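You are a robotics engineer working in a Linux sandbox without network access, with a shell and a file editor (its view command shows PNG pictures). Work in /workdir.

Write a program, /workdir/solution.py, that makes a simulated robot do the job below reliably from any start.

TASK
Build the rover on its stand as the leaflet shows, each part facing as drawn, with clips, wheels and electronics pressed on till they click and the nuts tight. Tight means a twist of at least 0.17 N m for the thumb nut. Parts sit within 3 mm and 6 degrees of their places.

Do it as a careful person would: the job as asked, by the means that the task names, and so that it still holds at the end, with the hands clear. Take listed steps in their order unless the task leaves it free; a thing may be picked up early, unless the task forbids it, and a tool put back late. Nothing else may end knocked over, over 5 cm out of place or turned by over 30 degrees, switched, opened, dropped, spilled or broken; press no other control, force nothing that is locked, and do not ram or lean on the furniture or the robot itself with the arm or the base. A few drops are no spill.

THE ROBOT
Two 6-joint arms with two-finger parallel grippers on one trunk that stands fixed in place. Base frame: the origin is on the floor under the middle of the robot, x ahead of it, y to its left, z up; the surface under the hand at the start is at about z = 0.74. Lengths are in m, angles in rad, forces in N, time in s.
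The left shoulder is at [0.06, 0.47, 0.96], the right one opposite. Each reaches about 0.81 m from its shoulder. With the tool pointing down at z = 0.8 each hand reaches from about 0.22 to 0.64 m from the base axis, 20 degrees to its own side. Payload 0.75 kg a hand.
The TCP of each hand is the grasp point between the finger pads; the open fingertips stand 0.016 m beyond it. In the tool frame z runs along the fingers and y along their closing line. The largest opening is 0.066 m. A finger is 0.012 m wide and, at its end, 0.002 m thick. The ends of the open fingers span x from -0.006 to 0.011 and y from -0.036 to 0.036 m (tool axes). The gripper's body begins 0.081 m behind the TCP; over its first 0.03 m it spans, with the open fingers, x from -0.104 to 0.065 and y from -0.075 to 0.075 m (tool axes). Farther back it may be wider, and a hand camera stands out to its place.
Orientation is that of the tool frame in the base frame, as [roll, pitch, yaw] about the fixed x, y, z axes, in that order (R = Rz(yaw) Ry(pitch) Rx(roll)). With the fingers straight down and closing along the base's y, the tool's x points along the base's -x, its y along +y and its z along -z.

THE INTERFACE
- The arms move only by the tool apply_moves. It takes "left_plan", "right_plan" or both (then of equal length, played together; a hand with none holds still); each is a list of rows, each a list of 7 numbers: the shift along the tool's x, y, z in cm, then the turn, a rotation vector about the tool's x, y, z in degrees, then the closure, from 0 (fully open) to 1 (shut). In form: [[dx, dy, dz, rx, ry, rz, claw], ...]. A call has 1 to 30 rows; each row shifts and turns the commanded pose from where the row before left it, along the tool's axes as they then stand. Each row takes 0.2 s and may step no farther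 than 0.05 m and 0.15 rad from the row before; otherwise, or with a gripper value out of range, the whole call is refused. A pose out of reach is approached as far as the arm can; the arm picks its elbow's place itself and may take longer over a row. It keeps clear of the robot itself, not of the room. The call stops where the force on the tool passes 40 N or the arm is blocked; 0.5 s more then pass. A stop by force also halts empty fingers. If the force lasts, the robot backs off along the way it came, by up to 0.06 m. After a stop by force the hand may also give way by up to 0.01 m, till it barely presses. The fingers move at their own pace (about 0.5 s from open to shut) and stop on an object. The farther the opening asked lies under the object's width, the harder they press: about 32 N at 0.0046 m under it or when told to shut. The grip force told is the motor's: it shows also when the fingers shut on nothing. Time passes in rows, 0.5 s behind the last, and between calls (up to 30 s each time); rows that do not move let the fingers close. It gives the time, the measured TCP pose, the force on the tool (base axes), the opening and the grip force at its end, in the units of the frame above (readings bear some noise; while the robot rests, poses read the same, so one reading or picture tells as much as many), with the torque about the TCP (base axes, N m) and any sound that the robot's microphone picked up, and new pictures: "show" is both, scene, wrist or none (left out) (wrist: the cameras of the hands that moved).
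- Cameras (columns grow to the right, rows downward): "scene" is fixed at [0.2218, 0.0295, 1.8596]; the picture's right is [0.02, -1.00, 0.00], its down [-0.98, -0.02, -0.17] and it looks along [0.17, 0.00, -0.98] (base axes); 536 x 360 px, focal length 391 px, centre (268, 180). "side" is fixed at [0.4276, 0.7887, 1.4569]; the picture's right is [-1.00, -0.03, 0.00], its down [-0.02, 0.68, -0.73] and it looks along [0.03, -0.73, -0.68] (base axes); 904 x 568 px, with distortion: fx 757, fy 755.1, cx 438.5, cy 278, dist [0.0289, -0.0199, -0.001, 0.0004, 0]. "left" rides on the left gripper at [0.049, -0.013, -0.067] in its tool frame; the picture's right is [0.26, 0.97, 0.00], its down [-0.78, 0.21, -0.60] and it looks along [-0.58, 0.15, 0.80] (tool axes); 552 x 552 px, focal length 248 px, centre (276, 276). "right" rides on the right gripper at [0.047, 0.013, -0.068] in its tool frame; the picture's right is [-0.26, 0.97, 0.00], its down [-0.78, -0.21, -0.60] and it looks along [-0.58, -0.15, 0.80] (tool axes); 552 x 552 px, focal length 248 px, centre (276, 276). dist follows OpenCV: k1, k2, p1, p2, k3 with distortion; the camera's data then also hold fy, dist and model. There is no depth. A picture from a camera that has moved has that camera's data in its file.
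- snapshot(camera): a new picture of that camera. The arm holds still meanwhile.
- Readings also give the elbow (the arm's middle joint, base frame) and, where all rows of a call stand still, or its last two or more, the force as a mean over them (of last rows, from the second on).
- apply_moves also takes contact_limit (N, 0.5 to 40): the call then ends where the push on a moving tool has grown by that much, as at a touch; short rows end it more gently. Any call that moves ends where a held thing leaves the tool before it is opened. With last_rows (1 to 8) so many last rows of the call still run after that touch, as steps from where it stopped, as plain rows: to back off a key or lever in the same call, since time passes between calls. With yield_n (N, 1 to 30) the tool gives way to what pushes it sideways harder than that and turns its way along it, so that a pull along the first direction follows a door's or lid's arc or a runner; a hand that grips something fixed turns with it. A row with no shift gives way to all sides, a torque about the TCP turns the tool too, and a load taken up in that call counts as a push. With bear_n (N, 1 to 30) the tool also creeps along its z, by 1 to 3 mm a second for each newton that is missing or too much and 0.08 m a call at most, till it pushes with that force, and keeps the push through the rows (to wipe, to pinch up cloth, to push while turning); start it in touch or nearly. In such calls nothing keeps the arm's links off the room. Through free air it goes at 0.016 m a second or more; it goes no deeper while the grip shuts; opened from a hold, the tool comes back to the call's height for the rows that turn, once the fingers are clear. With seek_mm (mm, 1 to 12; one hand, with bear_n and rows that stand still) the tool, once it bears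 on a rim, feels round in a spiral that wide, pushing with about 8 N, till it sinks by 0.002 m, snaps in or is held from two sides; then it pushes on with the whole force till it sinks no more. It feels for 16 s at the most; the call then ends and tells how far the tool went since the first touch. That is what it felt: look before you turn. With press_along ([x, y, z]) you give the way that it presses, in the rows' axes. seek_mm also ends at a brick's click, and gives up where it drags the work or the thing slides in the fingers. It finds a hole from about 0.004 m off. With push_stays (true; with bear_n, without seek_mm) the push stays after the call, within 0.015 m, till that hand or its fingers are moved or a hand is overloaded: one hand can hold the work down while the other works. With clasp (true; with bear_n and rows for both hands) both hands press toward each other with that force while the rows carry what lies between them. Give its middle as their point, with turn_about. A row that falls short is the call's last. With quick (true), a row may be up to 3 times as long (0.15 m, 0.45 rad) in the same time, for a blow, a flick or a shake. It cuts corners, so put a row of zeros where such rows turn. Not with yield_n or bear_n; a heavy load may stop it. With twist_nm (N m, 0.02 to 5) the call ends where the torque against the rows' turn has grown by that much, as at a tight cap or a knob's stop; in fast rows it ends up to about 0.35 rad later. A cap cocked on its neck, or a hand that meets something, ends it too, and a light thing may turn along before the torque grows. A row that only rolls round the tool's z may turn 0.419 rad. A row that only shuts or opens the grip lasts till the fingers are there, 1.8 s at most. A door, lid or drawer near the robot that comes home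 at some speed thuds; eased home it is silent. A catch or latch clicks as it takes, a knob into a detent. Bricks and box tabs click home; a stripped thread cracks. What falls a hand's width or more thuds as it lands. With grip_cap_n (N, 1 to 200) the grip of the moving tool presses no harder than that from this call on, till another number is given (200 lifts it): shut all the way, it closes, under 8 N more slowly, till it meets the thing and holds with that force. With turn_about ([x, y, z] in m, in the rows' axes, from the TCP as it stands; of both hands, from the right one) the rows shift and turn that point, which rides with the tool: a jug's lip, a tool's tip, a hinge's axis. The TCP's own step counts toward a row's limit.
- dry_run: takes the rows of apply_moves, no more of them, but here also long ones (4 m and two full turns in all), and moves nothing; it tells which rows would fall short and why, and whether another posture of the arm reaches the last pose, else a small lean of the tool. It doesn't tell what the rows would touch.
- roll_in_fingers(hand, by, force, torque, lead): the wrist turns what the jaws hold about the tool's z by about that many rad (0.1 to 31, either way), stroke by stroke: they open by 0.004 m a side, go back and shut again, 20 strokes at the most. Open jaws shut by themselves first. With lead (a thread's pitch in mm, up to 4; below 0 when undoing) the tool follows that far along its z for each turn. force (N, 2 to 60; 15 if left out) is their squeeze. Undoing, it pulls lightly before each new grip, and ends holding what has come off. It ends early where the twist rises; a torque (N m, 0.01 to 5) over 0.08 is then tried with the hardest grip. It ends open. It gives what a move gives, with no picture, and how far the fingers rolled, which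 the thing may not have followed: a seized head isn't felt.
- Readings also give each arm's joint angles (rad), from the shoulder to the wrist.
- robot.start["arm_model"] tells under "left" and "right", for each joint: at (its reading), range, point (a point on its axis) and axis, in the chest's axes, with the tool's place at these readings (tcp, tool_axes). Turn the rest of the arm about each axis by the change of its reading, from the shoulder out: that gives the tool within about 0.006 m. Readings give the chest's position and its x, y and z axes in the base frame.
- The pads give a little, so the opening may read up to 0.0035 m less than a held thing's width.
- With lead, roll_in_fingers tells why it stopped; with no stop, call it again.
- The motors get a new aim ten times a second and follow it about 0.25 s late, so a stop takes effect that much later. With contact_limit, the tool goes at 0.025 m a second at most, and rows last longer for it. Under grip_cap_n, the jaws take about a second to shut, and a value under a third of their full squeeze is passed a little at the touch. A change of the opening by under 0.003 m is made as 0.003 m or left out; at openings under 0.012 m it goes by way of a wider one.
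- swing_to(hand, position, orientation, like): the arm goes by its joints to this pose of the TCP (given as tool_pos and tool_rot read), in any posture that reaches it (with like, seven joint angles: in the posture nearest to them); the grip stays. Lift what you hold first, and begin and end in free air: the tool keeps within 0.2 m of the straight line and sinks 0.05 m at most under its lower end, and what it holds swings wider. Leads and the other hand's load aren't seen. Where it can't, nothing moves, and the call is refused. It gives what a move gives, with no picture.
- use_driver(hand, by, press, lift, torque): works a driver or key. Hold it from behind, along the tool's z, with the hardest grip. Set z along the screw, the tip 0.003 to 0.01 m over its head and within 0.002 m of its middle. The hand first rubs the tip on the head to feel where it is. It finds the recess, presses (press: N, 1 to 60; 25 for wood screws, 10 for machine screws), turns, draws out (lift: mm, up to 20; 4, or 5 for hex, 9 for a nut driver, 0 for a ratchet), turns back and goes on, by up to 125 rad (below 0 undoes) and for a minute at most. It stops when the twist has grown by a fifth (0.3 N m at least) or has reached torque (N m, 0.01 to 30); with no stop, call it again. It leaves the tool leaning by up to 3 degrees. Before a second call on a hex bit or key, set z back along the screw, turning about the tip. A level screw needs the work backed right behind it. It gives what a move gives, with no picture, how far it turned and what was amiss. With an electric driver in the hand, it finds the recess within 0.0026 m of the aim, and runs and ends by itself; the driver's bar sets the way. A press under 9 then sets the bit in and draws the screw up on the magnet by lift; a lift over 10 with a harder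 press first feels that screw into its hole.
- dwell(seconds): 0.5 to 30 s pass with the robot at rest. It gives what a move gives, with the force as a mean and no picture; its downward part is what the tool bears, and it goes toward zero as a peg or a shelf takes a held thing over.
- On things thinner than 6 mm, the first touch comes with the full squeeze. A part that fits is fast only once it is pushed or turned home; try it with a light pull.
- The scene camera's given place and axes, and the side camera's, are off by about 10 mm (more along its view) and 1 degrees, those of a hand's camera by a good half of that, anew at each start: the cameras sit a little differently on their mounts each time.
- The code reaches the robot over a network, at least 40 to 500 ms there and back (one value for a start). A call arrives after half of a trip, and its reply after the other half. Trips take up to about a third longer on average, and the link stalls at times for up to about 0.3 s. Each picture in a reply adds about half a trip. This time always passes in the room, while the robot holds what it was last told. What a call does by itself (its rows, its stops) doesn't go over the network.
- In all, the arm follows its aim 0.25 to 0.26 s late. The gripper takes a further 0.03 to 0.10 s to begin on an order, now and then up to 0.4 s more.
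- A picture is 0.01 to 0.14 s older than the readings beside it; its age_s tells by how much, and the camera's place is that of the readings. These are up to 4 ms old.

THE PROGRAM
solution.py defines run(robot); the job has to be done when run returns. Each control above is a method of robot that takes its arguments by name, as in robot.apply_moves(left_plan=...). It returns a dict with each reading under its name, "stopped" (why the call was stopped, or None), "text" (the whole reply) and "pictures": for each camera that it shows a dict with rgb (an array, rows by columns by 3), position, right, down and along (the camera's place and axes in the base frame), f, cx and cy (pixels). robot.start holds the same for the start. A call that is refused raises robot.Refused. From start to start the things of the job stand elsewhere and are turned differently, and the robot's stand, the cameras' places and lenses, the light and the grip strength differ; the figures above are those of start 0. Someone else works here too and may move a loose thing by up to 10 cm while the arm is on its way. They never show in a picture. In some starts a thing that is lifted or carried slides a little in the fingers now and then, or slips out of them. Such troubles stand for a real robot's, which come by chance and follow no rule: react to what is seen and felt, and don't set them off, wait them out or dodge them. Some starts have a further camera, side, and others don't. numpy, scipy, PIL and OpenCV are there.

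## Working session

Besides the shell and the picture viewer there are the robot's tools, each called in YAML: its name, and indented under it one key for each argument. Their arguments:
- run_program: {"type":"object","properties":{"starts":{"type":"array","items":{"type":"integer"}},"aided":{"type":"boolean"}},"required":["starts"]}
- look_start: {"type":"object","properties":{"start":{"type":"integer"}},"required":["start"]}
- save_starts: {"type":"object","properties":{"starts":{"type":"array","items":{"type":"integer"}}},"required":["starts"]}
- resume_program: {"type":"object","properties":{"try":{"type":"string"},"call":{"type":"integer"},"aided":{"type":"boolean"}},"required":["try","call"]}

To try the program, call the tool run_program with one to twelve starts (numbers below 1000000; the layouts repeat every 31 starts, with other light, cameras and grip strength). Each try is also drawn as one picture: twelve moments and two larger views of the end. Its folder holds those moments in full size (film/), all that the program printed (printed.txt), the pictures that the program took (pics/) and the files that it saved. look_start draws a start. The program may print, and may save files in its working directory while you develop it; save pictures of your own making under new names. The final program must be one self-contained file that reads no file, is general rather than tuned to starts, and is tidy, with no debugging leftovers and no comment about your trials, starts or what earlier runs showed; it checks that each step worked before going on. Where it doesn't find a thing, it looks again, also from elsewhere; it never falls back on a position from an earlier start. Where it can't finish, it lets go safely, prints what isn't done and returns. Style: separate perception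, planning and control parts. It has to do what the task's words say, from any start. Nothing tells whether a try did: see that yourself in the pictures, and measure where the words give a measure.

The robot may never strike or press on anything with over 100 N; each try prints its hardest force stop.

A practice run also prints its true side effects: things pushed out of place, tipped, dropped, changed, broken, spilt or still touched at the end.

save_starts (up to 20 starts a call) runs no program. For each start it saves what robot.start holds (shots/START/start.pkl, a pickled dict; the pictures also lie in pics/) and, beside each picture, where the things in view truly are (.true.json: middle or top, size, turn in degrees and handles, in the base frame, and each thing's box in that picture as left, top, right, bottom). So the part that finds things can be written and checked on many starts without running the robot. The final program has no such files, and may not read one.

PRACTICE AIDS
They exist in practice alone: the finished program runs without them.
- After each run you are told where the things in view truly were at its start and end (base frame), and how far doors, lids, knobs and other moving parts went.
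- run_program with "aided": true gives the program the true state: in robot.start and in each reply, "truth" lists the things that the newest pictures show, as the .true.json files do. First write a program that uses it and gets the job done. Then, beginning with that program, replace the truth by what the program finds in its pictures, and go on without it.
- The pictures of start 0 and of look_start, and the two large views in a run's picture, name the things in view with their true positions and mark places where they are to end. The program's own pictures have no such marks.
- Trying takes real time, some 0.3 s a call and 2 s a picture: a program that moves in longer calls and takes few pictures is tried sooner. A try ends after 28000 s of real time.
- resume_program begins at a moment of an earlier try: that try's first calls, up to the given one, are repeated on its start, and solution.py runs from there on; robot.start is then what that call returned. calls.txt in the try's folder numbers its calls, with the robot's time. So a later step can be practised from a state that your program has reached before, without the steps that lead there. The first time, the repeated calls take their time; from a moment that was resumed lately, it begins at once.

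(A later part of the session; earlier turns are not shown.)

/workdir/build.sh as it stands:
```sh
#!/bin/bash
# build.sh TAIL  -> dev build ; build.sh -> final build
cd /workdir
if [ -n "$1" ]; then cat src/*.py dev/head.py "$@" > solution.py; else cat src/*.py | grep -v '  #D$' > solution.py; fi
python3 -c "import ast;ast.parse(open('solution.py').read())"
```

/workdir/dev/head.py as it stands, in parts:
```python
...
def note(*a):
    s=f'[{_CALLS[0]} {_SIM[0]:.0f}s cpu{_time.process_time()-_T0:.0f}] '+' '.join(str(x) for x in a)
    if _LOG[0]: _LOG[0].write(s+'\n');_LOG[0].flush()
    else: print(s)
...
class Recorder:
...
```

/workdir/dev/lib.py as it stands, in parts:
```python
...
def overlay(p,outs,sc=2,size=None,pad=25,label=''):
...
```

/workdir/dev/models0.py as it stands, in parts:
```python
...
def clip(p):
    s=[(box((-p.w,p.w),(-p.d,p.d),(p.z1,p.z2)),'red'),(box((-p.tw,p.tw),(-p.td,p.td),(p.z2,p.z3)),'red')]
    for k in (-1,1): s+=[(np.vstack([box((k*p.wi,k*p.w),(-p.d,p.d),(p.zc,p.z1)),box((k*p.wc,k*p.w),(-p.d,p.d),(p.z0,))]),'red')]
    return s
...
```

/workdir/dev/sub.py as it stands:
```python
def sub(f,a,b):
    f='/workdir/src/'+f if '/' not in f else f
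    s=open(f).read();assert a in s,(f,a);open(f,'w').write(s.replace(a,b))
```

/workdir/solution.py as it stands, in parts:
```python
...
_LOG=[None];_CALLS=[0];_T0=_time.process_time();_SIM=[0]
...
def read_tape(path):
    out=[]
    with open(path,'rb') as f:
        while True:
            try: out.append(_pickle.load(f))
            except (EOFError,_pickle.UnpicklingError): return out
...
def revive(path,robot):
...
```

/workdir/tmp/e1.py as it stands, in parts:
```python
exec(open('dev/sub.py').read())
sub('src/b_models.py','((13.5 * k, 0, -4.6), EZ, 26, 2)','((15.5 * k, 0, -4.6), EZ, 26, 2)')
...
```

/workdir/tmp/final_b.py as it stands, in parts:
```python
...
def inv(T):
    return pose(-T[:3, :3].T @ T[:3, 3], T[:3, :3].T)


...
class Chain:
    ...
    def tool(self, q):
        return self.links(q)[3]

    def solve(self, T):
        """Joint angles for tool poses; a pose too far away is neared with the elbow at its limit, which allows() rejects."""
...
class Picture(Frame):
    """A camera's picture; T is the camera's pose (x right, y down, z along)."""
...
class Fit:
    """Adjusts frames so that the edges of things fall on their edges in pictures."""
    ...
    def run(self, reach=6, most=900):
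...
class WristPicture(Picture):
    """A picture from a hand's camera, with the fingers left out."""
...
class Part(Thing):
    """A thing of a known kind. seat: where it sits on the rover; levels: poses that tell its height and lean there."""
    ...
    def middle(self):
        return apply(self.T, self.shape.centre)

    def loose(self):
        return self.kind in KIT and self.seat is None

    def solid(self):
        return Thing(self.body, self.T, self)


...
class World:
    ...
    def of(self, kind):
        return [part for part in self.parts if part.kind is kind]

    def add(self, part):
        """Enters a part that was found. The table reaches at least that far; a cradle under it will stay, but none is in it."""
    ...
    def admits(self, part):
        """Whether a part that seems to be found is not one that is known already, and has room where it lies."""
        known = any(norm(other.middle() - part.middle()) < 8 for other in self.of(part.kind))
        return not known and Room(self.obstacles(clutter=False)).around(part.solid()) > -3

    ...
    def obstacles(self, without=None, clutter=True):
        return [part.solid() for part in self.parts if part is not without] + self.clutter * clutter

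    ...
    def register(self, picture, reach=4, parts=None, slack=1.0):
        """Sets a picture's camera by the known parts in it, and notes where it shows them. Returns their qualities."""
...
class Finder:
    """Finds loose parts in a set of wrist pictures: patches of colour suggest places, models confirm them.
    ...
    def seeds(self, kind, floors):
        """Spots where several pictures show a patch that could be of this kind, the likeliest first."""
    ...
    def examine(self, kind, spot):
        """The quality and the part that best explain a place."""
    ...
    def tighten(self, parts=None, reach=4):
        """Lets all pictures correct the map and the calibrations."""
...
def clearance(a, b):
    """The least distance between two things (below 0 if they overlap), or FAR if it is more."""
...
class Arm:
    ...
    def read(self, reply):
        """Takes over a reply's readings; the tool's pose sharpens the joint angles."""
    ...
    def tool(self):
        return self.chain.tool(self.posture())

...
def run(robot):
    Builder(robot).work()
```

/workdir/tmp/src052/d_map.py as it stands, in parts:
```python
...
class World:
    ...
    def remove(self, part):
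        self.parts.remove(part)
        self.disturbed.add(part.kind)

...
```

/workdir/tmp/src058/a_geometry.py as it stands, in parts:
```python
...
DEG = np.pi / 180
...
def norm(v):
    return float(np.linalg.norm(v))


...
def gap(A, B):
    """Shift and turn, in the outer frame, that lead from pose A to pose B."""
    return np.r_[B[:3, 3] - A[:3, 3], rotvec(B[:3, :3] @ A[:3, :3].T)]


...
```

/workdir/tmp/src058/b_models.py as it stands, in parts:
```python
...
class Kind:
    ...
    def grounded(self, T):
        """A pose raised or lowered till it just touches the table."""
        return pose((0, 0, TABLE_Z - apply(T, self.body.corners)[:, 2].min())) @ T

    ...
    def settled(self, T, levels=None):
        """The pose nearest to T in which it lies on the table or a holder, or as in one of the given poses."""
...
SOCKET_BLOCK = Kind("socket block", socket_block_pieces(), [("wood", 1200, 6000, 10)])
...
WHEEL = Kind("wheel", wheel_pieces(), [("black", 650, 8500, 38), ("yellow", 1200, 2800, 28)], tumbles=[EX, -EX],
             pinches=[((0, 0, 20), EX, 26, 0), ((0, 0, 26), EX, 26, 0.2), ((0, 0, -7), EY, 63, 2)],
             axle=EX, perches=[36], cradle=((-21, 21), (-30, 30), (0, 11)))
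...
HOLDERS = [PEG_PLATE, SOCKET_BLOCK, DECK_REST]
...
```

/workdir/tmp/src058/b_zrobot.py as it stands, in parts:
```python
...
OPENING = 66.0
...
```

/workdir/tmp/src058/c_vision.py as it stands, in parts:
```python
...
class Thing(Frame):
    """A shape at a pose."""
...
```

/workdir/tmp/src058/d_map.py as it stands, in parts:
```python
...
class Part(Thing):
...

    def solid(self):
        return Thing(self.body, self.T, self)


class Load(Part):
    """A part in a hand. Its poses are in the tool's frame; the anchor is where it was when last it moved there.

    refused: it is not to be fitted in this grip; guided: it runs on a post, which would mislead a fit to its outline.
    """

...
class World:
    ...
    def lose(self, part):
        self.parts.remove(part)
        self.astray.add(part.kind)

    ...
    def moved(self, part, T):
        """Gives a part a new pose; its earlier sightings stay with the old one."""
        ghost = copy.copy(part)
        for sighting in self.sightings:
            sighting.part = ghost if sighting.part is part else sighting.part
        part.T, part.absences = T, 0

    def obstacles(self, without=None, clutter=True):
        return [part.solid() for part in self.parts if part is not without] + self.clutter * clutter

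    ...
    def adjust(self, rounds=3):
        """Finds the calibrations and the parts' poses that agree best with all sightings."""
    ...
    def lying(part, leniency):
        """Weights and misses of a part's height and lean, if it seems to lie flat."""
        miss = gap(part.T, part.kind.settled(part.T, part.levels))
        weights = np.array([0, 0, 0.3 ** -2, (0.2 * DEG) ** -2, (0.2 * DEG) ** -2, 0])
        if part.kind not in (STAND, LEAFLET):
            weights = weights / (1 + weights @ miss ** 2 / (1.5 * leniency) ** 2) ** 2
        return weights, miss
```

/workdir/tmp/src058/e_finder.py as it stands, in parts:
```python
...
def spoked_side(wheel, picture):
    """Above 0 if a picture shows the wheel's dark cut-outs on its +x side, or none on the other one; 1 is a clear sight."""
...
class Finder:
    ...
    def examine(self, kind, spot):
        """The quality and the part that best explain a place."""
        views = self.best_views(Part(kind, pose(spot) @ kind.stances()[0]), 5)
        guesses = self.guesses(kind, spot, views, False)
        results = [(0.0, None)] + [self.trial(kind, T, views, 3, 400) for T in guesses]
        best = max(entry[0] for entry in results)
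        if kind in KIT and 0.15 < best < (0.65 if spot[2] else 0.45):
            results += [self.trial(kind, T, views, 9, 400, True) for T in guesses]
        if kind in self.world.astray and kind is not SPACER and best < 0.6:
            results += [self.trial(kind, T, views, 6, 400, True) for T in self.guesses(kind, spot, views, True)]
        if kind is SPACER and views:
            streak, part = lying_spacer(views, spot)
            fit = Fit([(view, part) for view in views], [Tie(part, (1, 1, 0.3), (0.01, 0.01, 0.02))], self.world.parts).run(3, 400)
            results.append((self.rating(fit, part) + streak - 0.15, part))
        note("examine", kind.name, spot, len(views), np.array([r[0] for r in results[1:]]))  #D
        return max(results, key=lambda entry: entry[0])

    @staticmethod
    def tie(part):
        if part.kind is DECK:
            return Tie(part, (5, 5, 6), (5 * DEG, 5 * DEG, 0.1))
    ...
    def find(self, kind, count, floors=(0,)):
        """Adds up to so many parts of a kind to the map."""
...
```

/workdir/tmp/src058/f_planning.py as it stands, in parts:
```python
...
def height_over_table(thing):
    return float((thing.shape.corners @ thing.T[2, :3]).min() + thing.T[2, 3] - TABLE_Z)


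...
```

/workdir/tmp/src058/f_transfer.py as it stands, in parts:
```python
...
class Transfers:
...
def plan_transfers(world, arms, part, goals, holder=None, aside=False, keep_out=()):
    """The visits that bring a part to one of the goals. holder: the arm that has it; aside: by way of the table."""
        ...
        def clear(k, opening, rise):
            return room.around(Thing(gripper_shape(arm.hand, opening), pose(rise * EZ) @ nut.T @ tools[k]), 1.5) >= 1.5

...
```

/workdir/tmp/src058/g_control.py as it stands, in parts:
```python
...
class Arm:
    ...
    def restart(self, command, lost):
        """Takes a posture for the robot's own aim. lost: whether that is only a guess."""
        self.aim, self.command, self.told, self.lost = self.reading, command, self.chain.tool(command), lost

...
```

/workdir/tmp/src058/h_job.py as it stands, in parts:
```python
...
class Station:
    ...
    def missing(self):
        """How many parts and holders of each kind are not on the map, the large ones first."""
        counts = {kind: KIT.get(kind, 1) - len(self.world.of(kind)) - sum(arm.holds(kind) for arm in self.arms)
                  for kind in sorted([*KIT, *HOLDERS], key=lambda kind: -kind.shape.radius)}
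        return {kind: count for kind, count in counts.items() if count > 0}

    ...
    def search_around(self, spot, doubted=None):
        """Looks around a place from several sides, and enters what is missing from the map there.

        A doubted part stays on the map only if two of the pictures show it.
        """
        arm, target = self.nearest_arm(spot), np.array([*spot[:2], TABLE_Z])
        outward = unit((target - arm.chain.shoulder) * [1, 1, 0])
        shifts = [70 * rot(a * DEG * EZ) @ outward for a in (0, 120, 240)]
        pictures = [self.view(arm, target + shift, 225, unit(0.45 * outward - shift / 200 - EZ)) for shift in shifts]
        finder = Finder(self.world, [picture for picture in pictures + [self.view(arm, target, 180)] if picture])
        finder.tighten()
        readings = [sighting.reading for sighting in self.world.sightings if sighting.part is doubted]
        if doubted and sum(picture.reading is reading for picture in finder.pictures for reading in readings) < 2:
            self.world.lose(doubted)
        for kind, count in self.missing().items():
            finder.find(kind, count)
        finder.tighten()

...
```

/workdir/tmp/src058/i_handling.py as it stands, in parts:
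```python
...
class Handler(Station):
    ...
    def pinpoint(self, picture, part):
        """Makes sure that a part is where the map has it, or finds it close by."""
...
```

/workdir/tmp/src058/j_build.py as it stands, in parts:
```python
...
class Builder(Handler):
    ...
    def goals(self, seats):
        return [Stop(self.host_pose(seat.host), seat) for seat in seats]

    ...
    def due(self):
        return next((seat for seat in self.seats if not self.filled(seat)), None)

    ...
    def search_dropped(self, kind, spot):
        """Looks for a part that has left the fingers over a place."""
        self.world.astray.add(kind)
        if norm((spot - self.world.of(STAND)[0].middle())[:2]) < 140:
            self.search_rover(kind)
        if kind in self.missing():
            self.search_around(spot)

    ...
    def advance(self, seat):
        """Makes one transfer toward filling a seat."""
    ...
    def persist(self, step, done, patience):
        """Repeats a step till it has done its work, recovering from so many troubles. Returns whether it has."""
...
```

run_program:
  starts: [648]

```text
start 648: the program ran to its end; ended at 945 s after 363 calls; force stops 0; side effects: none; picture: runs/059_start648/film.png
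truly, at the start (base frame, m): rover chassis middle [0.511, 0.2, 0.784], turned -87.0 degrees; upper deck middle [0.706, -0.313, 0.765], turned -67.0 degrees; rover battery middle [0.361, 0.171, 0.75], turned 152.0 degrees; rover motor middle [0.326, 0.104, 0.751], turned 21.0 degrees; rover motor middle [0.336, -0.108, 0.751], turned 145.0 degrees; tall spacer middle [0.598, 0.055, 0.761], turned 28.0 degrees; tall spacer middle [0.368, 0.228, 0.761], turned -118.0 degrees; tall spacer middle [0.603, 0.121, 0.761], turned 105.0 degrees; tall spacer middle [0.488, 0.07, 0.761], turned 64.0 degrees; rover wheel middle [0.347, 0.385, 0.776], turned 169.0 degrees; motor clip middle [0.311, 0.295, 0.748], turned -170.0 degrees; rover wheel middle [0.362, -0.381, 0.776], turned -32.0 degrees; motor clip middle [0.356, 0.021, 0.748], turned 165.0 degrees; thumb nut middle [0.404, 0.082, 0.746], turned 107.0 degrees; thumb nut middle [0.271, -0.344, 0.746], turned 139.0 degrees; thumb nut middle [0.564, -0.294, 0.746], turned -3.0 degrees
truly, at the end (base frame, m): rover chassis middle [0.474, 0.0, 0.804], turned -90.0 degrees; upper deck middle [0.706, -0.313, 0.765], turned -67.0 degrees; rover battery middle [0.437, 0.001, 0.794], turned -90.0 degrees; rover motor middle [0.501, 0.048, 0.795], turned 90.0 degrees; rover motor middle [0.499, -0.047, 0.795], turned 89.0 degrees; tall spacer middle [0.385, 0.296, 0.761], turned -166.0 degrees; tall spacer middle [0.368, 0.228, 0.761], turned -118.0 degrees; tall spacer middle [0.603, 0.121, 0.761], turned 105.0 degrees; tall spacer middle [0.301, 0.051, 0.761], turned -153.0 degrees; rover wheel middle [0.524, 0.068, 0.795], turned 173.0 degrees; motor clip middle [0.497, 0.039, 0.802], turned 89.0 degrees; rover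 wheel middle [0.523, -0.068, 0.795], turned 4.0 degrees; motor clip middle [0.496, -0.039, 0.802], turned 90.0 degrees; thumb nut middle [0.404, 0.082, 0.746], turned 107.0 degrees; thumb nut middle [0.271, -0.344, 0.746], turned 139.0 degrees; thumb nut middle [0.564, -0.294, 0.746], turned -3.0 degrees
Trouble: the clip is not where it was
Trouble: the open fingers meet something
```

```bash
cd /workdir; ls runs/059*/ ; awk '/plan wheel/{c++} c>=2' runs/059_start648/log.txt | grep -av "observe\|opening" | tail -40 | cut -c1-220
```

```text
calls.txt
film
film.png
log.txt
looks
pics
printed.txt
solution.py
state110.pkl
state125.pkl
state145.pkl
state163.pkl
state182.pkl
state201.pkl
state216.pkl
state239.pkl
state274.pkl
state299.pkl
state318.pkl
state331.pkl
state351.pkl
state363.pkl
state76.pkl
state95.pkl
tape.pkl
[331 869s cpu100] plan wheel 3.7 | r w26 [ 358. -383.  776.] tilt 0  | r w26 [522. -70. 795.] tilt 15 
[332 870s cpu100] descent 40
[334 883s cpu100] pinpoint wheel 1.01 0.2
[338 889s cpu100] reached [ 1.5   0.99 -0.4 ]
[339 890s cpu101] settle 0.84 [ 0.22  1.41  0.15  0.07  0.19 -0.08] pinch at [ 3.72  0.12 12.42]
[340 893s cpu101] load wheel 0.85 [-0.    0.04 -0.05 -0.07  0.01 -0.04] free [ 0.01  0.05  0.01 -0.1   0.16 -0.03] 0.87
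[341 898s cpu101] load wheel 0.78 [-0.02  0.   -0.   -0.03 -0.    0.02] free [-0.02 -0.01  0.07 -0.01  0.56  0.05] 0.81
[343 901s cpu101] load wheel 0.76 [-0.01 -0.01 -0.01  0.02 -0.    0.03] free [-0.   -0.06  0.06  0.13  0.71  0.11] 0.8
[345 903s cpu101] before [-0.27 13.62 -0.22] [-0.07  0.03 -0.08]
[346 907s cpu101] load wheel 0.71 [-0.02 -0.01 -0.02 -0.04 -0.01  0.08] free [-0.01 -0.02 -0.03 -0.    0.29  0.11] 0.7
[346 907s cpu101] probe [-0.  0. -0.] 0.0 [-1.01  8.31  0.08] [8.3] [-5.63 -5.62  1.37]
[347 910s cpu101] load wheel 0.77 [ 0.01 -0.03 -0.04  0.02  0.01  0.05] free [ 0.09 -0.08 -0.07  0.13  2.67  0.13] 0.77
[347 910s cpu101] advance [-1.08  4.38 -0.05] [4.36] [-11.11 -10.9    0.8 ]
[348 914s cpu101] load wheel 0.8 [ 0.01 -0.   -0.04 -0.04  0.    0.05] free [ 0.02 -0.03  0.03  0.01  0.61  0.1 ] 0.82
[348 914s cpu101] advance [-0.41  1.15  0.44] [1.14] [ -9.93 -10.17   1.37]
[348 914s cpu101] seated [-0.41  1.15  0.44]
[351 919s cpu102] checkpoint 7
[353 924s cpu102] overhang 0.82 -1.6
[360 934s cpu103] reached [0.78 0.67 3.23]
[360 934s cpu103] at squeeze [0.78 0.67 3.23] right 15
[361 940s cpu103] HEARD snap
[361 940s cpu103] squeezed [ 1.76 -3.06  2.81] 51.9
[363 945s cpu103] misfit wheel 1 0.8 [-0.03  0.12  0.08  1.79 -0.02  0.32]
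[363 945s cpu103] checkpoint 8
[363 945s cpu103] checkpoint 8
```

```bash
cd /workdir; export OMP_NUM_THREADS=1 OPENBLAS_NUM_THREADS=1; cp tmp/final_b.py solution.py; cat > tmp/t648b.py <<'E'
exec(open('dev/lib.py').read())
def load():
    b=revive('runs/059_start648/state331.pkl',None)
    P='runs/058_start648/pics/'
    st=read_tape('runs/059_start648/tape.pkl')[0][3]
    arm=b.arms[1]; q0=np.array(st['right_joint angles'])[[0,1,3,4,5,6]]*arm.signs
    mount=inv(arm.chain.tool(q0))@Picture(st['pictures']['right']).T
    def pic(n):
        d=json.load(open(P+f'{n}_right.json')); d['rgb']=cv2.imread(P+f'{n}_right.png')[...,::-1].copy()
        q=arm.chain.solve(Picture(d).T@inv(mount))
        return WristPicture(d,arm.calibration,q,65.9,False)
    w=[p for p in b.world.of(WHEEL) if p.loose()][0]; b.world.parts.remove(w); b.world.astray.add(WHEEL)
    return b,[pic(n) for n in (389,390,391,392)]
b,pics=load()
_LOG[0]=sys.stdout
f=Finder(b.world,pics); f.tighten()
print('block',b.world.of(SOCKET_BLOCK)[0].T[:3,3], [ (round(q,2)) for q in b.world.register(pics[3]).values()])
print(f.seeds(WHEEL,(0,)))
for s,spot in f.seeds(WHEEL,(0,))[:4]:
    q,p=f.examine(WHEEL,spot)
    if p: print(q,p.middle(),p.T[:3,0],b.world.admits(p),[(o.part.kind.name,round(clearance(o,p.solid()),1)) for o in b.world.obstacles(clutter=False) if o.part and clearance(o,p.solid())<5])
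q,p=f.examine(WHEEL,f.seeds(WHEEL,(0,))[0][1])
blk=b.world.of(SOCKET_BLOCK)[0]
ims=[overlay(pc,Fit([(pc,p),(pc,blk)],[],b.world.parts).run(3,400).outlines if False else Fit([(pc,Part(WHEEL,p.T))],[],b.world.parts).run(3,400).outlines+Fit([(pc,Part(SOCKET_BLOCK,blk.T))],[],[p]).run(3,400).outlines,size=400) for pc in pics]
cv2.imwrite('tmp/w648b.png',np.hstack([cv2.resize(i,(400,400)) for i in ims]))
E
rm -f tmp/w648b.png; time python3 tmp/t648b.py 2>&1 | cut -c1-250 | tail -20; grep -n "def socket_block_pieces" -A8 src/b_models.py; grep -n "^SOCKET_BLOCK" -A2 src/b_models.py
```

```text
block [ 434.69 -347.12  740.19] [0.33, 0.83, 0.02, 0.69, 0.79, 0.88, 0.83, 0.65, 0.69, 0.85, 0.63, 0.61]
[(2, array([ 442.36, -286.78,    0.  ])), (2, array([ 264.37, -208.17,    0.  ])), (2, array([ 441.51, -289.34,    0.  ])), (1, array([519.9 , -82.42,   0.  ])), (1, array([ 404.25, -288.7 ,    0.  ])), (1, array([414.68, -80.96,   0.  ])), (1, array
[331 0s cpu4] examine wheel [ 442.36 -286.78    0.  ] 4 [0.14 0.13 0.11 0.5  0.46]
0.49511943368593786 [ 441.91 -291.    759.25] [-0.08  0.26  0.96] False [('socket block', -5.1)]
[331 0s cpu7] examine wheel [ 264.37 -208.17    0.  ] 2 [0.11 0.11 0.1  0.07 0.07 0.08]
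0.11387822915830945 [ 275.   -196.83  772.5 ] [ 0.45  0.89 -0.01] False [('beacon', -12.9)]
[331 0s cpu9] examine wheel [ 441.51 -289.34    0.  ] 4 [0.13 0.11 0.11 0.49 0.46]
0.49274284058816137 [ 441.92 -290.96  759.22] [-0.08  0.25  0.96] False [('socket block', -5.2)]
[331 0s cpu12] examine wheel [519.9  -82.42   0.  ] 3 [0.09 0.08 0.07 0.29 0.29 0.27]
0.29136467313979403 [511.17 -41.11 756.27] [-0.    0.51  0.86] False [('stand', -15.4), ('chassis', 0.2), ('motor', 4.2), ('clip', 3.1)]
[331 0s cpu14] examine wheel [ 442.36 -286.78    0.  ] 4 [0.14 0.13 0.11 0.5  0.46]
122:def socket_block_pieces():
123-    boxes = [((-45, -11), (-17, 17), (0, 12)), ((-11, 11), (-17, 17), (0, 6)), ((11, 45), (-17, 17), (0, 12)),
124-             ((11, 45), (-14, -7.5), (12, 18.5))]
125-    return [(box(*spans), "wood") for spans in boxes]
126-
127-
128-class Kind:
129-    """A sort of part: its shape, the ways it can lie and the places where it can be pinched.
130-
203:SOCKET_BLOCK = Kind("socket block", socket_block_pieces(), [("wood", 1200, 6000, 10)])
204-CHASSIS = Kind("chassis", chassis_pieces(), [("blue", 4000, 35000, 25)], perches=[23.7], cradle=((-45, 45), (-55, 75), (0, 18)),
205-               pinches=[((0, 2, 5), EX, 57.6, 0), ((0, 2, 6.6), EX, 57.6, 0.5)])
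real	0m14.812s
user	0m14.674s
sys	0m0.132s
```

View /workdir/tmp/w648b.png

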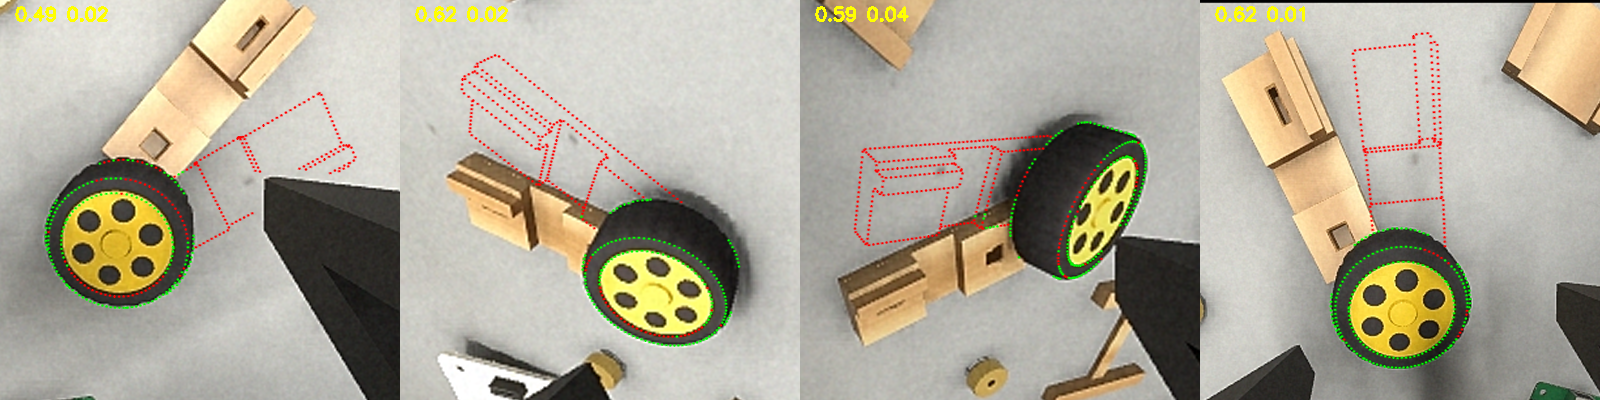

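```bash
cd /workdir; export OMP_NUM_THREADS=1 OPENBLAS_NUM_THREADS=1; sed -n 1,/^b,pics/p tmp/t648b.py > tmp/t648c.py; cat >> tmp/t648c.py <<'E'
_LOG[0]=sys.stdout
f=Finder(b.world,pics); f.tighten()
q,p=f.examine(WHEEL,f.seeds(WHEEL,(0,))[0][1])
b.world.add(p); f.tighten()
print(p.middle(),p.T[:3,0],height_over_table(p.solid()),clearance(b.world.of(SOCKET_BLOCK)[0].solid(),p.solid()),b.world.of(SOCKET_BLOCK)[0].T)
print('checked',p.checked,[round(spoked_side(p,pc),2) for pc in pics])
c,v=plan_transfers(b.world,b.arms,p,b.goals([b.seats[7]]))
for x in v[:1]: print(x.T,x.grasp.opening)
E
time python3 tmp/t648c.py 2>&1 | cut -c1-300 | tail -24; grep -n "def update_map" -A22 src/h_job.py; sed -n 299,350p src/d_map.py; grep -n "def settled" -A14 src/b_models.py
```

```text
[331 0s cpu4] examine wheel [ 442.62 -286.91    0.  ] 4 [0.13 0.11 0.12 0.52 0.49]
[ 443.01 -289.31  753.24] [-0.    0.01  1.  ] 0.033242584584286305 -11.69474826493099 [[  -0.01    1.      0.    434.7 ]
 [  -1.     -0.01    0.   -347.12]
 [   0.     -0.      1.    740.18]
 [   0.      0.      0.      1.  ]]
[331 0s cpu4] spoked side 1 0.98 0.5 0.58 1.0
[331 0s cpu4] spoked side 1 0.64 0.21 0.53 0.94
[331 0s cpu4] spoked side 1 0.58 0.07 0.4 -0.47
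[331 0s cpu4] spoked side 1 0.98 0.48 0.67 1.0
checked False [np.float64(1.0), np.float64(0.94), np.float64(-0.47), np.float64(1.0)]
[331 0s cpu5] plan wheel 10.2 | r w63 [ 443. -289.  753.] tilt 39  | r w63 [ 445. -230.  772.] tilt 50  | r w26 [ 445. -230.  772.] tilt 9  | r w26 [522. -70. 795.] tilt 15 
[[  -0.13    0.99   -0.11  443.5 ]
 [   0.76    0.17    0.63 -292.21]
 [   0.64    0.     -0.77  760.56]
 [   0.      0.      0.      1.  ]] 66.0
171:    def update_map(self):
172-        """Finds again the loose parts that pictures no longer show in their places. Checks loose wheels."""
173-        for part in list(self.world.parts):
174-            if part.loose() and part.absences >= 3:
175-                self.search_around(part.middle(), part)
176-        for wheel in self.world.of(WHEEL):
177-            if wheel.loose() and not wheel.checked:
178-                self.check_sides(wheel)
    def adjust(self, rounds=3):
        """Finds the calibrations and the parts' poses that agree best with all sightings."""
        parts = list(dict.fromkeys(sighting.part for sighting in self.sightings))
        first = 18 * len(self.calibrations)
        slots = {part: first + 6 * k + np.arange(6) for k, part in enumerate(parts)}
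        for turn in range(rounds):
            leniency = 4.0 * 3 ** (rounds - 1 - turn)
            information, pull = np.zeros((first + 6 * len(parts),) * 2), np.zeros(first + 6 * len(parts))
            for number, calibration in enumerate(self.calibrations):
                own = 18 * number + np.arange(18)
                information[np.ix_(own, own)] += calibration.prior
                pull[own] -= calibration.prior @ calibration.values
                sightings = [sighting for sighting in self.sightings if sighting.calibration is calibration]
                for part, slope, weights, miss in self.terms(sightings, leniency):
                    index = np.r_[own, slots[part]]
                    information[np.ix_(index, index)] += slope.T @ weights @ slope
                    pull[index] -= slope.T @ weights @ miss
            for part, index in slots.items():
                weights, miss = self.lying(part, leniency)
                information[index, index] += weights + np.repeat([30.0, 0.3], 3) ** -2
                pull[index] += weights * miss
            change = np.linalg.solve(information, pull)
            for number, calibration in enumerate(self.calibrations):
                calibration.values = calibration.values + change[18 * number:18 * number + 18]
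            for part, index in slots.items():
                part.T = twist(change[index], part.T[:3, 3]) @ part.T
                if part.kind.grounded(part.T)[2, 3] > part.T[2, 3] + 1:
                    part.T = part.kind.settled(part.T)

    @staticmethod
    def terms(sightings, leniency):
        """For each of some sightings by one arm: its part, and the slope, weights and size of its miss."""
        if not sightings:
            return
        cameras, slopes = sightings[0].calibration.slopes(np.array([s.reading for s in sightings]),
                                                          np.array([s.part.T[:3, 3] for s in sightings]))
        for sighting, camera, slope in zip(sightings, cameras, slopes):
            seen = camera @ sighting.seen
            T = sighting.part.T if sighting.part.kind.axle is None else sighting.part.kind.nearest(sighting.part.T, seen)
            axes = np.kron(np.eye(2), seen[:3, :3])
            miss, weights = gap(seen, T), axes @ sighting.information @ axes.T
            sighting.miss, sighting.chi = miss, miss @ weights @ miss  #D
            yield sighting.part, np.c_[-slope, np.eye(6)], weights / (1 + miss @ weights @ miss / leniency ** 2), miss

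    @staticmethod
    def lying(part, leniency):
        """Weights and misses of a part's height and lean, if it seems to lie flat."""
        miss = gap(part.T, part.kind.settled(part.T, part.levels))
        weights = np.array([0, 0, 0.3 ** -2, (0.2 * DEG) ** -2, (0.2 * DEG) ** -2, 0])
        if part.kind not in (STAND, LEAFLET):
            weights = weights / (1 + weights @ miss ** 2 / (1.5 * leniency) ** 2) ** 2
        return weights, miss
185:    def settled(self, T, levels=None):
186-        """The pose nearest to T in which it lies on the table or a holder, or as in one of the given poses."""
187-        options = []
188-        for rest, flip in itertools.product(levels or self.rests + self.perches, self.flips):
189-            up = (rest @ flip)[2, :3]
190-            if self.axle is not None:
191-                lengthwise = up @ self.axle
192-                across = unit(T[2, :3] - self.axle * (T[2, :3] @ self.axle) + 1e-9 * EY)
193-                up = lengthwise * self.axle + np.sqrt(max(0.0, 1 - lengthwise ** 2)) * across
194-            options.append((norm([rest[2, 3] - T[2, 3], *100 * (up - T[2, :3])]), rest[2, 3], up))
195-        _, height, up = min(options, key=lambda option: option[0])
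196-        return pose([*T[:2, 3], height], turn_onto(T[:3, :3] @ up, EZ) @ T[:3, :3])
197-
198-
199-STAND = Kind("stand", stand_pieces())
real	0m5.457s
user	0m5.329s
sys	0m0.132s
```

```bash
cd /workdir; export OMP_NUM_THREADS=1 OPENBLAS_NUM_THREADS=1; grep -n "def lose" -B3 -A6 src/d_map.py; grep -n "def register" -A26 src/d_map.py; grep -n "def missing" -A8 src/h_job.py; grep -n "clutter" src/*.py; grep -n "levels" src/[d-j]*.py | grep -v "picture.levels" | cut -c1-170
```

```text
220-        """Where nothing should be put down: around the rover, and where the deck's rest may lie hidden."""
221-        return [Thing(rover_shadow(True), self.of(STAND)[0].T)] + self.around_deck * (not self.of(DECK_REST))
222-
223:    def lose(self, part):
224-        self.parts.remove(part)
225-        self.astray.add(part.kind)
226-
227-    def admits(self, part):
228-        """Whether a part that seems to be found is not one that is known already, and has room where it lies."""
229-        known = any(norm(other.middle() - part.middle()) < 8 for other in self.of(part.kind))
252:    def register(self, picture, reach=4, parts=None, slack=1.0):
253-        """Sets a picture's camera by the known parts in it, and notes where it shows them. Returns their qualities."""
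254-        parts = [part for part in (self.parts if parts is None else parts)
255-                 if picture.share_seen(part) > 0.15 and norm(part.middle() - picture.T[:3, 3]) < 12 * part.shape.radius + 200]
256-        stand_ins = [Thing(part.shape, part.T) for part in parts]
257-        ties = [Tie(picture, 2 * slack, 0.4 * DEG * slack)] + [Tie(thing, slack, slack * DEG) for thing in stand_ins]
258-        others = [part for part in self.parts if part not in parts]
259-        fit = Fit([(picture, thing) for thing in stand_ins], ties, others).run(reach, 400)
260-        qualities = {}
261-        for part, outline in zip(parts, fit.outlines):
262-            if outline.weight.sum() > 6:
263-                qualities[part] = outline.quality()
264-                if qualities[part] > 0.4:
265-                    self.sightings = [s for s in self.sightings if not (s.part is part and s.repeated_by(picture))]
266-                    self.sightings.append(Sighting(outline, part))
267-                    part.absences = 0
268-                elif qualities[part] < 0.2 and outline.weight.sum() > 15:
269-                    part.absences += 1
270-        return qualities
271-
272-    def observe(self, picture, focus, thorough):
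273-        """Corrects the arm's pose by a picture, going mainly by one part; if thorough, also the whole map."""
274-        qualities = self.register(picture)
275-        if thorough:
276-            self.adjust(1)
277-        sightings = [sighting for sighting in self.sightings if sighting.reading is picture.reading]
278-        if qualities.get(focus, 0) <= 0.4:
113:    def missing(self):
114-        """How many parts and holders of each kind are not on the map, the large ones first."""
115-        counts = {kind: KIT.get(kind, 1) - len(self.world.of(kind)) - sum(arm.holds(kind) for arm in self.arms)
116-                  for kind in sorted([*KIT, *HOLDERS], key=lambda kind: -kind.shape.radius)}
117-        return {kind: count for kind, count in counts.items() if count > 0}
118-
119-    def take_stock(self, needed, rounds=(0, 1, 2)):
120-        """Looks over the table till all parts of the needed kinds are on the map."""
121-        for round_number in rounds:
src/d_map.py:202:        self.parts, self.clutter, self.table = [], [Thing(trunk_shape(), np.eye(4))], np.zeros((0, 3))
src/d_map.py:211:        self.clutter[1:] = [cradle for cradle in self.clutter[1:] if clearance(cradle, part.solid()) > -4]
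src/d_map.py:215:            self.clutter.append(Thing(part.kind.cradle, footing))
src/d_map.py:230:        return not known and Room(self.obstacles(clutter=False)).around(part.solid()) > -3
src/d_map.py:239:    def obstacles(self, without=None, clutter=True):
src/d_map.py:240:        return [part.solid() for part in self.parts if part is not without] + self.clutter * clutter
src/d_map.py:65:        view.levels, view.hidden = np.mean([p.levels for p in pictures], 0).astype(np.uint16), 0 * view.hidden
src/d_map.py:103:    """A thing of a known kind. seat: where it sits on the rover; levels: poses that tell its height and lean there."""
src/d_map.py:105:    def __init__(self, kind, T, seat=None, levels=None):
src/d_map.py:107:        self.kind, self.body, self.seat, self.levels = kind, kind.body, seat, levels
src/d_map.py:346:        miss = gap(part.T, part.kind.settled(part.T, part.levels))
src/e_finder.py:84:    levels = np.array([np.log(picture.sample(picture.project(points)).min(-1) + 0.1) for picture in pictures])
src/e_finder.py:85:    level = ((levels * shown).sum(0) / (shown.sum(0) + 1e-6)).astype(np.float32)
src/i_handling.py:108:                self.let_go(arm, visit.grasp.opening, part.seat, part.levels).absences = 9
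src/i_handling.py:126:    def let_go(self, arm, opening, seat=None, levels=None):
src/i_handling.py:129:        part = Part(arm.held.kind, arm.tool() @ arm.held.T, seat, levels)
src/i_handling.py:289:            part.levels = [T]
src/i_handling.py:413:            height = max(THREAD_TURN - nut.turned, 0) * THREAD_LEAD + (nut.levels[0] - nut.T)[2, 3] - 0.6
src/j_build.py:137:            part.levels, part.fast = [part.T], seat.fix == "drop" and quality > 0.42 and share < 0.7
```

```bash
cd /workdir; export OMP_NUM_THREADS=1 OPENBLAS_NUM_THREADS=1; cat > tmp/e2.py <<'E'
exec(open('dev/sub.py').read())
sub('src/d_map.py','''    def admits(self, part):''','''    def drop_moved_holders(self):
        """Forgets the holders that pictures no longer show in their places; those places are still kept clear."""
        for holder in [part for part in self.parts if part.kind in HOLDERS and part.absences >= 2]:
            self.parts.remove(holder)
            self.clutter.append(Thing(holder.body, holder.T))

    def admits(self, part):''')
sub('src/d_map.py','''        part.T, part.absences = T, 0
''','''        part.T, part.absences = T, 0
        if part.loose() and part.levels:
            part.levels = [T]
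''')
sub('src/d_map.py','''                    part.T = part.kind.settled(part.T)
''','''                    part.T = part.kind.settled(part.T, part.levels)
''')
sub('src/d_map.py','''    def solid(self):
        return Thing(self.body, self.T, self)
''','''    def solid(self):
        return Thing(self.body, self.T, self)

    def keep_lean(self):
        """If it lies propped up on something, takes that for its way of lying."""
        if norm(gap(self.T, self.kind.settled(self.T))[3:]) > 10 * DEG:
            self.T = max(self.T, self.kind.grounded(self.T), key=lambda T: T[2, 3])
            self.levels = [self.T]
''')
sub('src/d_map.py','seat: where it sits on the rover; levels: poses that tell its height and lean there.','seat: where it sits on the rover; levels: poses that tell its height and lean, if special.')
sub('src/e_finder.py','''for r in results[1:]]))  #D
        return max(results, key=lambda entry: entry[0])
''','''for r in results[1:]]))  #D
        quality, part = max(results, key=lambda entry: entry[0])
        if kind in self.world.astray and quality > best + 0.25:
            part.keep_lean()
        return quality, part
''')
sub('src/h_job.py','''            self.world.lose(doubted)
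''','''            self.world.lose(doubted)
        self.world.drop_moved_holders()
''')
E
python3 tmp/e2.py; sed -n 1,/^b,pics/p tmp/t648b.py > tmp/t648c.py; cat >> tmp/t648c.py <<'E'
_LOG[0]=sys.stdout
f=Finder(b.world,pics); f.tighten(); b.world.drop_moved_holders(); print(len(b.world.clutter))
for kind,count in b.missing().items(): print(kind.name); f.find(kind,count)
f.tighten(); print(len(b.world.clutter))
p=[p for p in b.world.of(WHEEL) if p.loose()][0]
for k in range(3):
    print(p.middle(),p.T[:3,0],height_over_table(p.solid()),[clearance(h.solid(),p.solid()) for h in b.world.of(SOCKET_BLOCK)]); b.world.adjust()
b.pinpoint(pics[3],p)
c,v=plan_transfers(b.world,b.arms,p,b.goals([b.seats[7]]))
for x in v[:1]: print(x.T,x.grasp.opening)
E
time python3 tmp/t648c.py 2>&1 | cut -c1-260 | tail -30; grep -n "moved(" src/*.py; sed -n 344,362p runs/058_start648/calls.txt
```

```text
[331 0s cpu4] examine wheel [ 442.62 -286.91    0.  ] 4 [0.12 0.1  0.12 0.53 0.5 ]
[331 0s cpu4] found wheel 0.53 [ 442.24 -291.05  760.4 ]
thumb nut
[331 0s cpu4] examine thumb nut [455.74 -23.17   0.  ] 3 [0.1 0.1 0.1]
[331 0s cpu4] examine thumb nut [ 494.64 -376.54    0.  ] 2 [0.09 0.12]
[331 0s cpu4] examine thumb nut [518.01 -26.18   0.  ] 3 [0.07 0.07 0.07]
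[331 0s cpu4] examine thumb nut [ 342.02 -371.64    0.  ] 3 [0.13 0.12 0.12]
[331 0s cpu4] examine thumb nut [ 365.12 -389.93    0.  ] 3 [0.17 0.14 0.14 0.12 0.08 0.11]
[331 0s cpu5] examine thumb nut [ 480.39 -382.75    0.  ] 4 [0.16 0.11 0.1  0.09 0.05 0.08]
[331 0s cpu5] examine thumb nut [ 699.39 -211.27    0.  ] 2 [0.06 0.05 0.04]
[331 0s cpu5] examine thumb nut [ 606.8  -186.33    0.  ] 3 [0.19 0.19 0.16 0.08 0.15 0.11]
[331 0s cpu5] examine thumb nut [ 353.46 -381.78    0.  ] 3 [0.12 0.11 0.08]
[331 0s cpu5] examine thumb nut [493.16 176.75   0.  ] 1 [0.19 0.22 0.17 0.21]
[331 0s cpu5] examine thumb nut [575.11 257.1    0.  ] 1 [0.24 0.2  0.16 0.15]
[331 0s cpu5] examine thumb nut [448.12 -10.77   0.  ] 0 []
[331 0s cpu5] examine thumb nut [ 592.84 -191.25    0.  ] 3 [0.19 0.16 0.15 0.12 0.12 0.13]
[331 0s cpu6] examine thumb nut [ 470.4  -367.11    0.  ] 4 [ 0.18  0.15  0.11  0.1  -0.01  0.06]
[331 0s cpu6] examine thumb nut [ 481.44 -330.14    0.  ] 3 [ 0.19  0.16  0.06 -0.07  0.1   0.02]
[331 0s cpu6] examine thumb nut [ 517.43 -155.34    0.  ] 3 [0.12 0.13 0.09]
[331 0s cpu6] examine thumb nut [546.6  -12.86   0.  ] 2 [0.18 0.15 0.11 0.14 0.14 0.06]
4
[ 442.12 -291.16  760.03] [-0.08  0.25  0.96] -0.3702286866880513 [0.7333305382095148]
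[ 442.12 -291.16  760.03] [-0.08  0.25  0.96] -0.3702236050892225 [0.7333227465939594]
[ 442.12 -291.16  760.03] [-0.08  0.25  0.96] -0.37021737054010373 [0.7333227465309129]
[331 0s cpu7] pinpoint wheel 0.73 0.7
[331 0s cpu8] plan wheel 9.7 | r w63 [ 442. -291.  760.] tilt 40  | r w63 [ 440. -235.  772.] tilt 35  | r w26 [ 440. -235.  772.] tilt 4  | r w26 [522. -70. 795.] tilt 10 
[[  -0.26    0.94   -0.23  443.29]
 [   0.72    0.35    0.6  -294.16]
 [   0.64   -0.01   -0.77  765.52]
 [   0.      0.      0.      1.  ]] 66.0
src/d_map.py:244:    def moved(self, part, T):
src/h_job.py:169:            self.world.moved(wheel, wheel.T @ spin(np.pi * EZ))
src/i_handling.py:62:            self.world.moved(part, T)
src/i_handling.py:290:            self.world.moved(part, T)
344 865.4 s apply_moves
345 870.8 s apply_moves
346 904.8 s apply_moves
347 909.4 s apply_moves
348 913.4 s apply_moves
349 918.1 s apply_moves
350 923.0 s apply_moves
351 928.1 s apply_moves
352 940.2 s apply_moves
353 943.2 s apply_moves
354 945.2 s apply_moves
355 947.3 s apply_moves
356 949.5 s apply_moves
357 951.3 s apply_moves
358 953.6 s apply_moves
359 955.8 s apply_moves
360 958.2 s apply_moves
361 960.5 s apply_moves
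362 962.7 s apply_moves
real	0m8.451s
user	0m8.292s
sys	0m0.140s
```

```bash
cd /workdir; grep -n "def revive" -A16 dev/head.py; cat > tmp/tail.py <<'E'

def run(robot):
    _LOG[0]=open('log.txt','w');robot=Recorder(robot)
    try:
        st=revive('/workdir/runs/059_start648/state331.pkl',robot)
        for arm in st.arms:
            arm.read(robot.start); arm.restart(arm.reading, True); arm.closure=float(np.clip(1-arm.opening/OPENING,0,1))
            note(arm.hand, arm.opening, arm.tool()[:3,3])
        st.world.parts.remove([p for p in st.world.of(WHEEL) if p.loose()][0])
        st.search_dropped(WHEEL, np.array([440,-295,850.]))
        st.persist(lambda: st.advance(st.due()), lambda: st.due() not in st.seats[:8], 3)
    except Exception: note(_tb.format_exc());print('FAILED')
E
./build.sh tmp/tail.py
```

```text
77:def revive(path,robot):
78-    st=load_state(path,robot);st.__class__=Builder;old=getattr(st,'seats',[]);st.seats=[x for step in assembly_steps() for x in step]
79-    st.__dict__.setdefault('clearings',collections.Counter());st.__dict__.setdefault('safe',set());st.__dict__.setdefault('searches',0);st.world.__dict__.setdefault('around_deck',[]);st.world.__dict__.setdefault('astray',set());st.__dict__.setdefault('surveys',0);st.prepared=True;st.retired=False
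80-    for p in st.world.parts+[s.part for s in st.world.sightings]:
81-        p.__dict__.setdefault('levels',None);p.__dict__.setdefault('checked',False);p.__dict__.setdefault('absences',0);p.__dict__.setdefault('turned',0);p.__dict__.setdefault('fast',p.seat is not None)
82-        if p.seat is not None and p.seat not in st.seats: p.seat=min([x for x in st.seats if x.kind is p.kind],key=lambda x:norm((x.T-p.seat.T)[:3,3]))
83-    st.__dict__.setdefault('ear',Ear())
84-    for a in st.arms:
85-        c=a.calibration;a.ear=st.ear
86-        if a.held: a.held.__dict__.setdefault('guided',False)
87-        for k,v in dict(aim=a.reading,bias=np.zeros(3),sounds='',failures=[]).items(): a.__dict__.setdefault(k,v)
88-        if not hasattr(a,'told'): a.restart(a.command,True)
89-        if a.bias.ndim==1: a.bias=np.eye(4)
90-        if not hasattr(c,'local'): c.local,c.local_doubt,c.locality=np.zeros(6),np.diag(c.LOCAL_SPREAD**2),np.zeros(6)
91-    return st
```

resume_program:
  try: "058_start648"
  call: 345

```text
start 648: the program ran to its end; ended at 1010 s after 54 calls; force stops 0; side effects: none; picture: runs/060_start648/film.png
truly, at the start (base frame, m): rover chassis middle [0.511, 0.2, 0.784], turned -87.0 degrees; upper deck middle [0.706, -0.313, 0.765], turned -67.0 degrees; rover battery middle [0.361, 0.171, 0.75], turned 152.0 degrees; rover motor middle [0.326, 0.104, 0.751], turned 21.0 degrees; rover motor middle [0.336, -0.108, 0.751], turned 145.0 degrees; tall spacer middle [0.598, 0.055, 0.761], turned 28.0 degrees; tall spacer middle [0.368, 0.228, 0.761], turned -118.0 degrees; tall spacer middle [0.603, 0.121, 0.761], turned 105.0 degrees; tall spacer middle [0.488, 0.07, 0.761], turned 64.0 degrees; rover wheel middle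 [0.347, 0.385, 0.776], turned 169.0 degrees; motor clip middle [0.311, 0.295, 0.748], turned -170.0 degrees; rover wheel middle [0.362, -0.381, 0.776], turned -32.0 degrees; motor clip middle [0.356, 0.021, 0.748], turned 165.0 degrees; thumb nut middle [0.404, 0.082, 0.746], turned 107.0 degrees; thumb nut middle [0.271, -0.344, 0.746], turned 139.0 degrees; thumb nut middle [0.564, -0.294, 0.746], turned -3.0 degrees
truly, at the end (base frame, m): rover chassis middle [0.474, 0.0, 0.804], turned -90.0 degrees; upper deck middle [0.706, -0.313, 0.765], turned -67.0 degrees; rover battery middle [0.437, 0.0, 0.794], turned -91.0 degrees; rover motor middle [0.5, 0.048, 0.795], turned 90.0 degrees; rover motor middle [0.5, -0.047, 0.795], turned 90.0 degrees; tall spacer middle [0.383, 0.297, 0.761], turned 168.0 degrees; tall spacer middle [0.368, 0.228, 0.761], turned -118.0 degrees; tall spacer middle [0.603, 0.121, 0.761], turned 105.0 degrees; tall spacer middle [0.302, 0.05, 0.761], turned -162.0 degrees; rover wheel middle [0.523, 0.068, 0.795], turned 175.0 degrees; motor clip middle [0.497, 0.039, 0.802], turned 90.0 degrees; rover wheel middle [0.523, -0.067, 0.795], turned 180.0 degrees; motor clip middle [0.497, -0.038, 0.802], turned 90.0 degrees; thumb nut middle [0.404, 0.082, 0.746], turned 107.0 degrees; thumb nut middle [0.271, -0.344, 0.746], turned 139.0 degrees; thumb nut middle [0.564, -0.294, 0.746], turned -3.0 degrees
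```

```bash
cd /workdir; cp tmp/final_b.py solution.py; grep -av "observe\|opening\|examine\|load wheel" runs/060_start648/log.txt | cut -c1-200 | head -60
```

```text
[331 0s cpu0] left 65.5 [ 260.82  543.57 1013.04]
[331 0s cpu0] right 66.10000000000001 [ 433.51 -288.96  851.53]
[336 884s cpu2] found socket block 0.63 [ 476.09 -349.96  749.27]
[336 884s cpu5] found wheel 0.56 [ 441.51 -290.52  760.41]
[337 894s cpu9] spoked side 1 0.85 0.68 0.56 1.0
[337 894s cpu10] plan wheel 9.8 | r w63 [ 441. -291.  760.] tilt 40  | r w63 [ 440. -235.  772.] tilt 35  | r w26 [ 440. -235.  772.] tilt 4  | r w26 [522. -70. 795.] tilt 10 
[338 896s cpu10] descent 40
[339 901s cpu10] pinpoint wheel 0.67 0.6
[343 908s cpu10] reached [ 0.23 -0.03  0.3 ]
[344 909s cpu10] settle 0.52 [-0.    1.55  0.66  0.31  0.11 -2.11] pinch at [ 3.54 -0.25 12.58]
[352 929s cpu11] pinpoint wheel 0.54 1.8
[352 929s cpu11] checkpoint 7
[353 935s cpu11] spoked side -1 0.67 0.0 0.51 1.0
[353 935s cpu11] plan wheel 3.7 | r w26 [ 439. -237.  772.] tilt 6  | r w26 [522. -70. 795.] tilt 10 
[354 937s cpu11] descent 40
[355 943s cpu11] pinpoint wheel 1.02 1.0
[359 950s cpu12] reached [1.38 1.26 0.6 ]
[360 951s cpu12] settle 0.82 [-0.23 -0.44  0.06 -1.14 -0.06 -0.54] pinch at [ 3.98  0.24 11.68]
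[367 968s cpu12] before [-0.01 13.95  0.51] [ 0.03 -0.   -0.15]
[368 972s cpu12] probe [-0.  0. -0.] 0.0 [ 0.72  6.73 -0.28] [6.74] [1.58 1.35 1.32]
[369 976s cpu13] advance [ 2.27  3.99 -1.19] [4.01] [-12.54 -12.63  -0.57]
[370 980s cpu13] advance [ 0.81  1.89 -0.43] [1.9] [-7.11 -7.18  1.2 ]
[370 980s cpu13] seated [ 0.81  1.89 -0.43]
[373 985s cpu13] checkpoint 7
[375 989s cpu14] overhang 0.76 -2.0
[382 999s cpu14] reached [-1.16 -1.09 -2.13]
[382 999s cpu14] at squeeze [-1.16 -1.09 -2.13] right 15
[383 1005s cpu14] HEARD snap
[383 1005s cpu14] squeezed [-0.98 -3.24 -2.04] 51.6
[385 1010s cpu14] misfit wheel 1 0.78 [ 0.21  0.14  0.54  1.45 -0.01  0.23]
[385 1010s cpu14] checkpoint 8
```

```bash
cd /workdir; export OMP_NUM_THREADS=1 OPENBLAS_NUM_THREADS=1; rm -rf tmp/src061; cp -r src tmp/src061; ./build.sh; cp solution.py tmp/final_c.py; awk 'length>132{print FILENAME": "FNR": "length}' solution.py; grep -cE "note\(|note_look|checkpoint|#D|open\(|pickle|truth" solution.py; python3 -c "exec(compile(open('solution.py').read(),'s','exec'),{})" && diff tmp/final_b.py solution.py
```

```text
0
1099c1099
<     """A thing of a known kind. seat: where it sits on the rover; levels: poses that tell its height and lean there."""
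---
>     """A thing of a known kind. seat: where it sits on the rover; levels: poses that tell its height and lean, if special."""
1114a1115,1120
>     def keep_lean(self):
>         """If it lies propped up on something, takes that for its way of lying."""
>         if norm(gap(self.T, self.kind.settled(self.T))[3:]) > 10 * DEG:
>             self.T = max(self.T, self.kind.grounded(self.T), key=lambda T: T[2, 3])
>             self.levels = [self.T]
> 
1219a1226,1231
>     def drop_moved_holders(self):
>         """Forgets the holders that pictures no longer show in their places; those places are still kept clear."""
>         for holder in [part for part in self.parts if part.kind in HOLDERS and part.absences >= 2]:
>             self.parts.remove(holder)
>             self.clutter.append(Thing(holder.body, holder.T))
> 
1230a1243,1244
>         if part.loose() and part.levels:
>             part.levels = [T]
1317c1331
<                     part.T = part.kind.settled(part.T)
---
>                     part.T = part.kind.settled(part.T, part.levels)
1539c1553,1556
<         return max(results, key=lambda entry: entry[0])
---
>         quality, part = max(results, key=lambda entry: entry[0])
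>         if kind in self.world.astray and quality > best + 0.25:
>             part.keep_lean()
>         return quality, part
2447a2465
>         self.world.drop_moved_holders()
```

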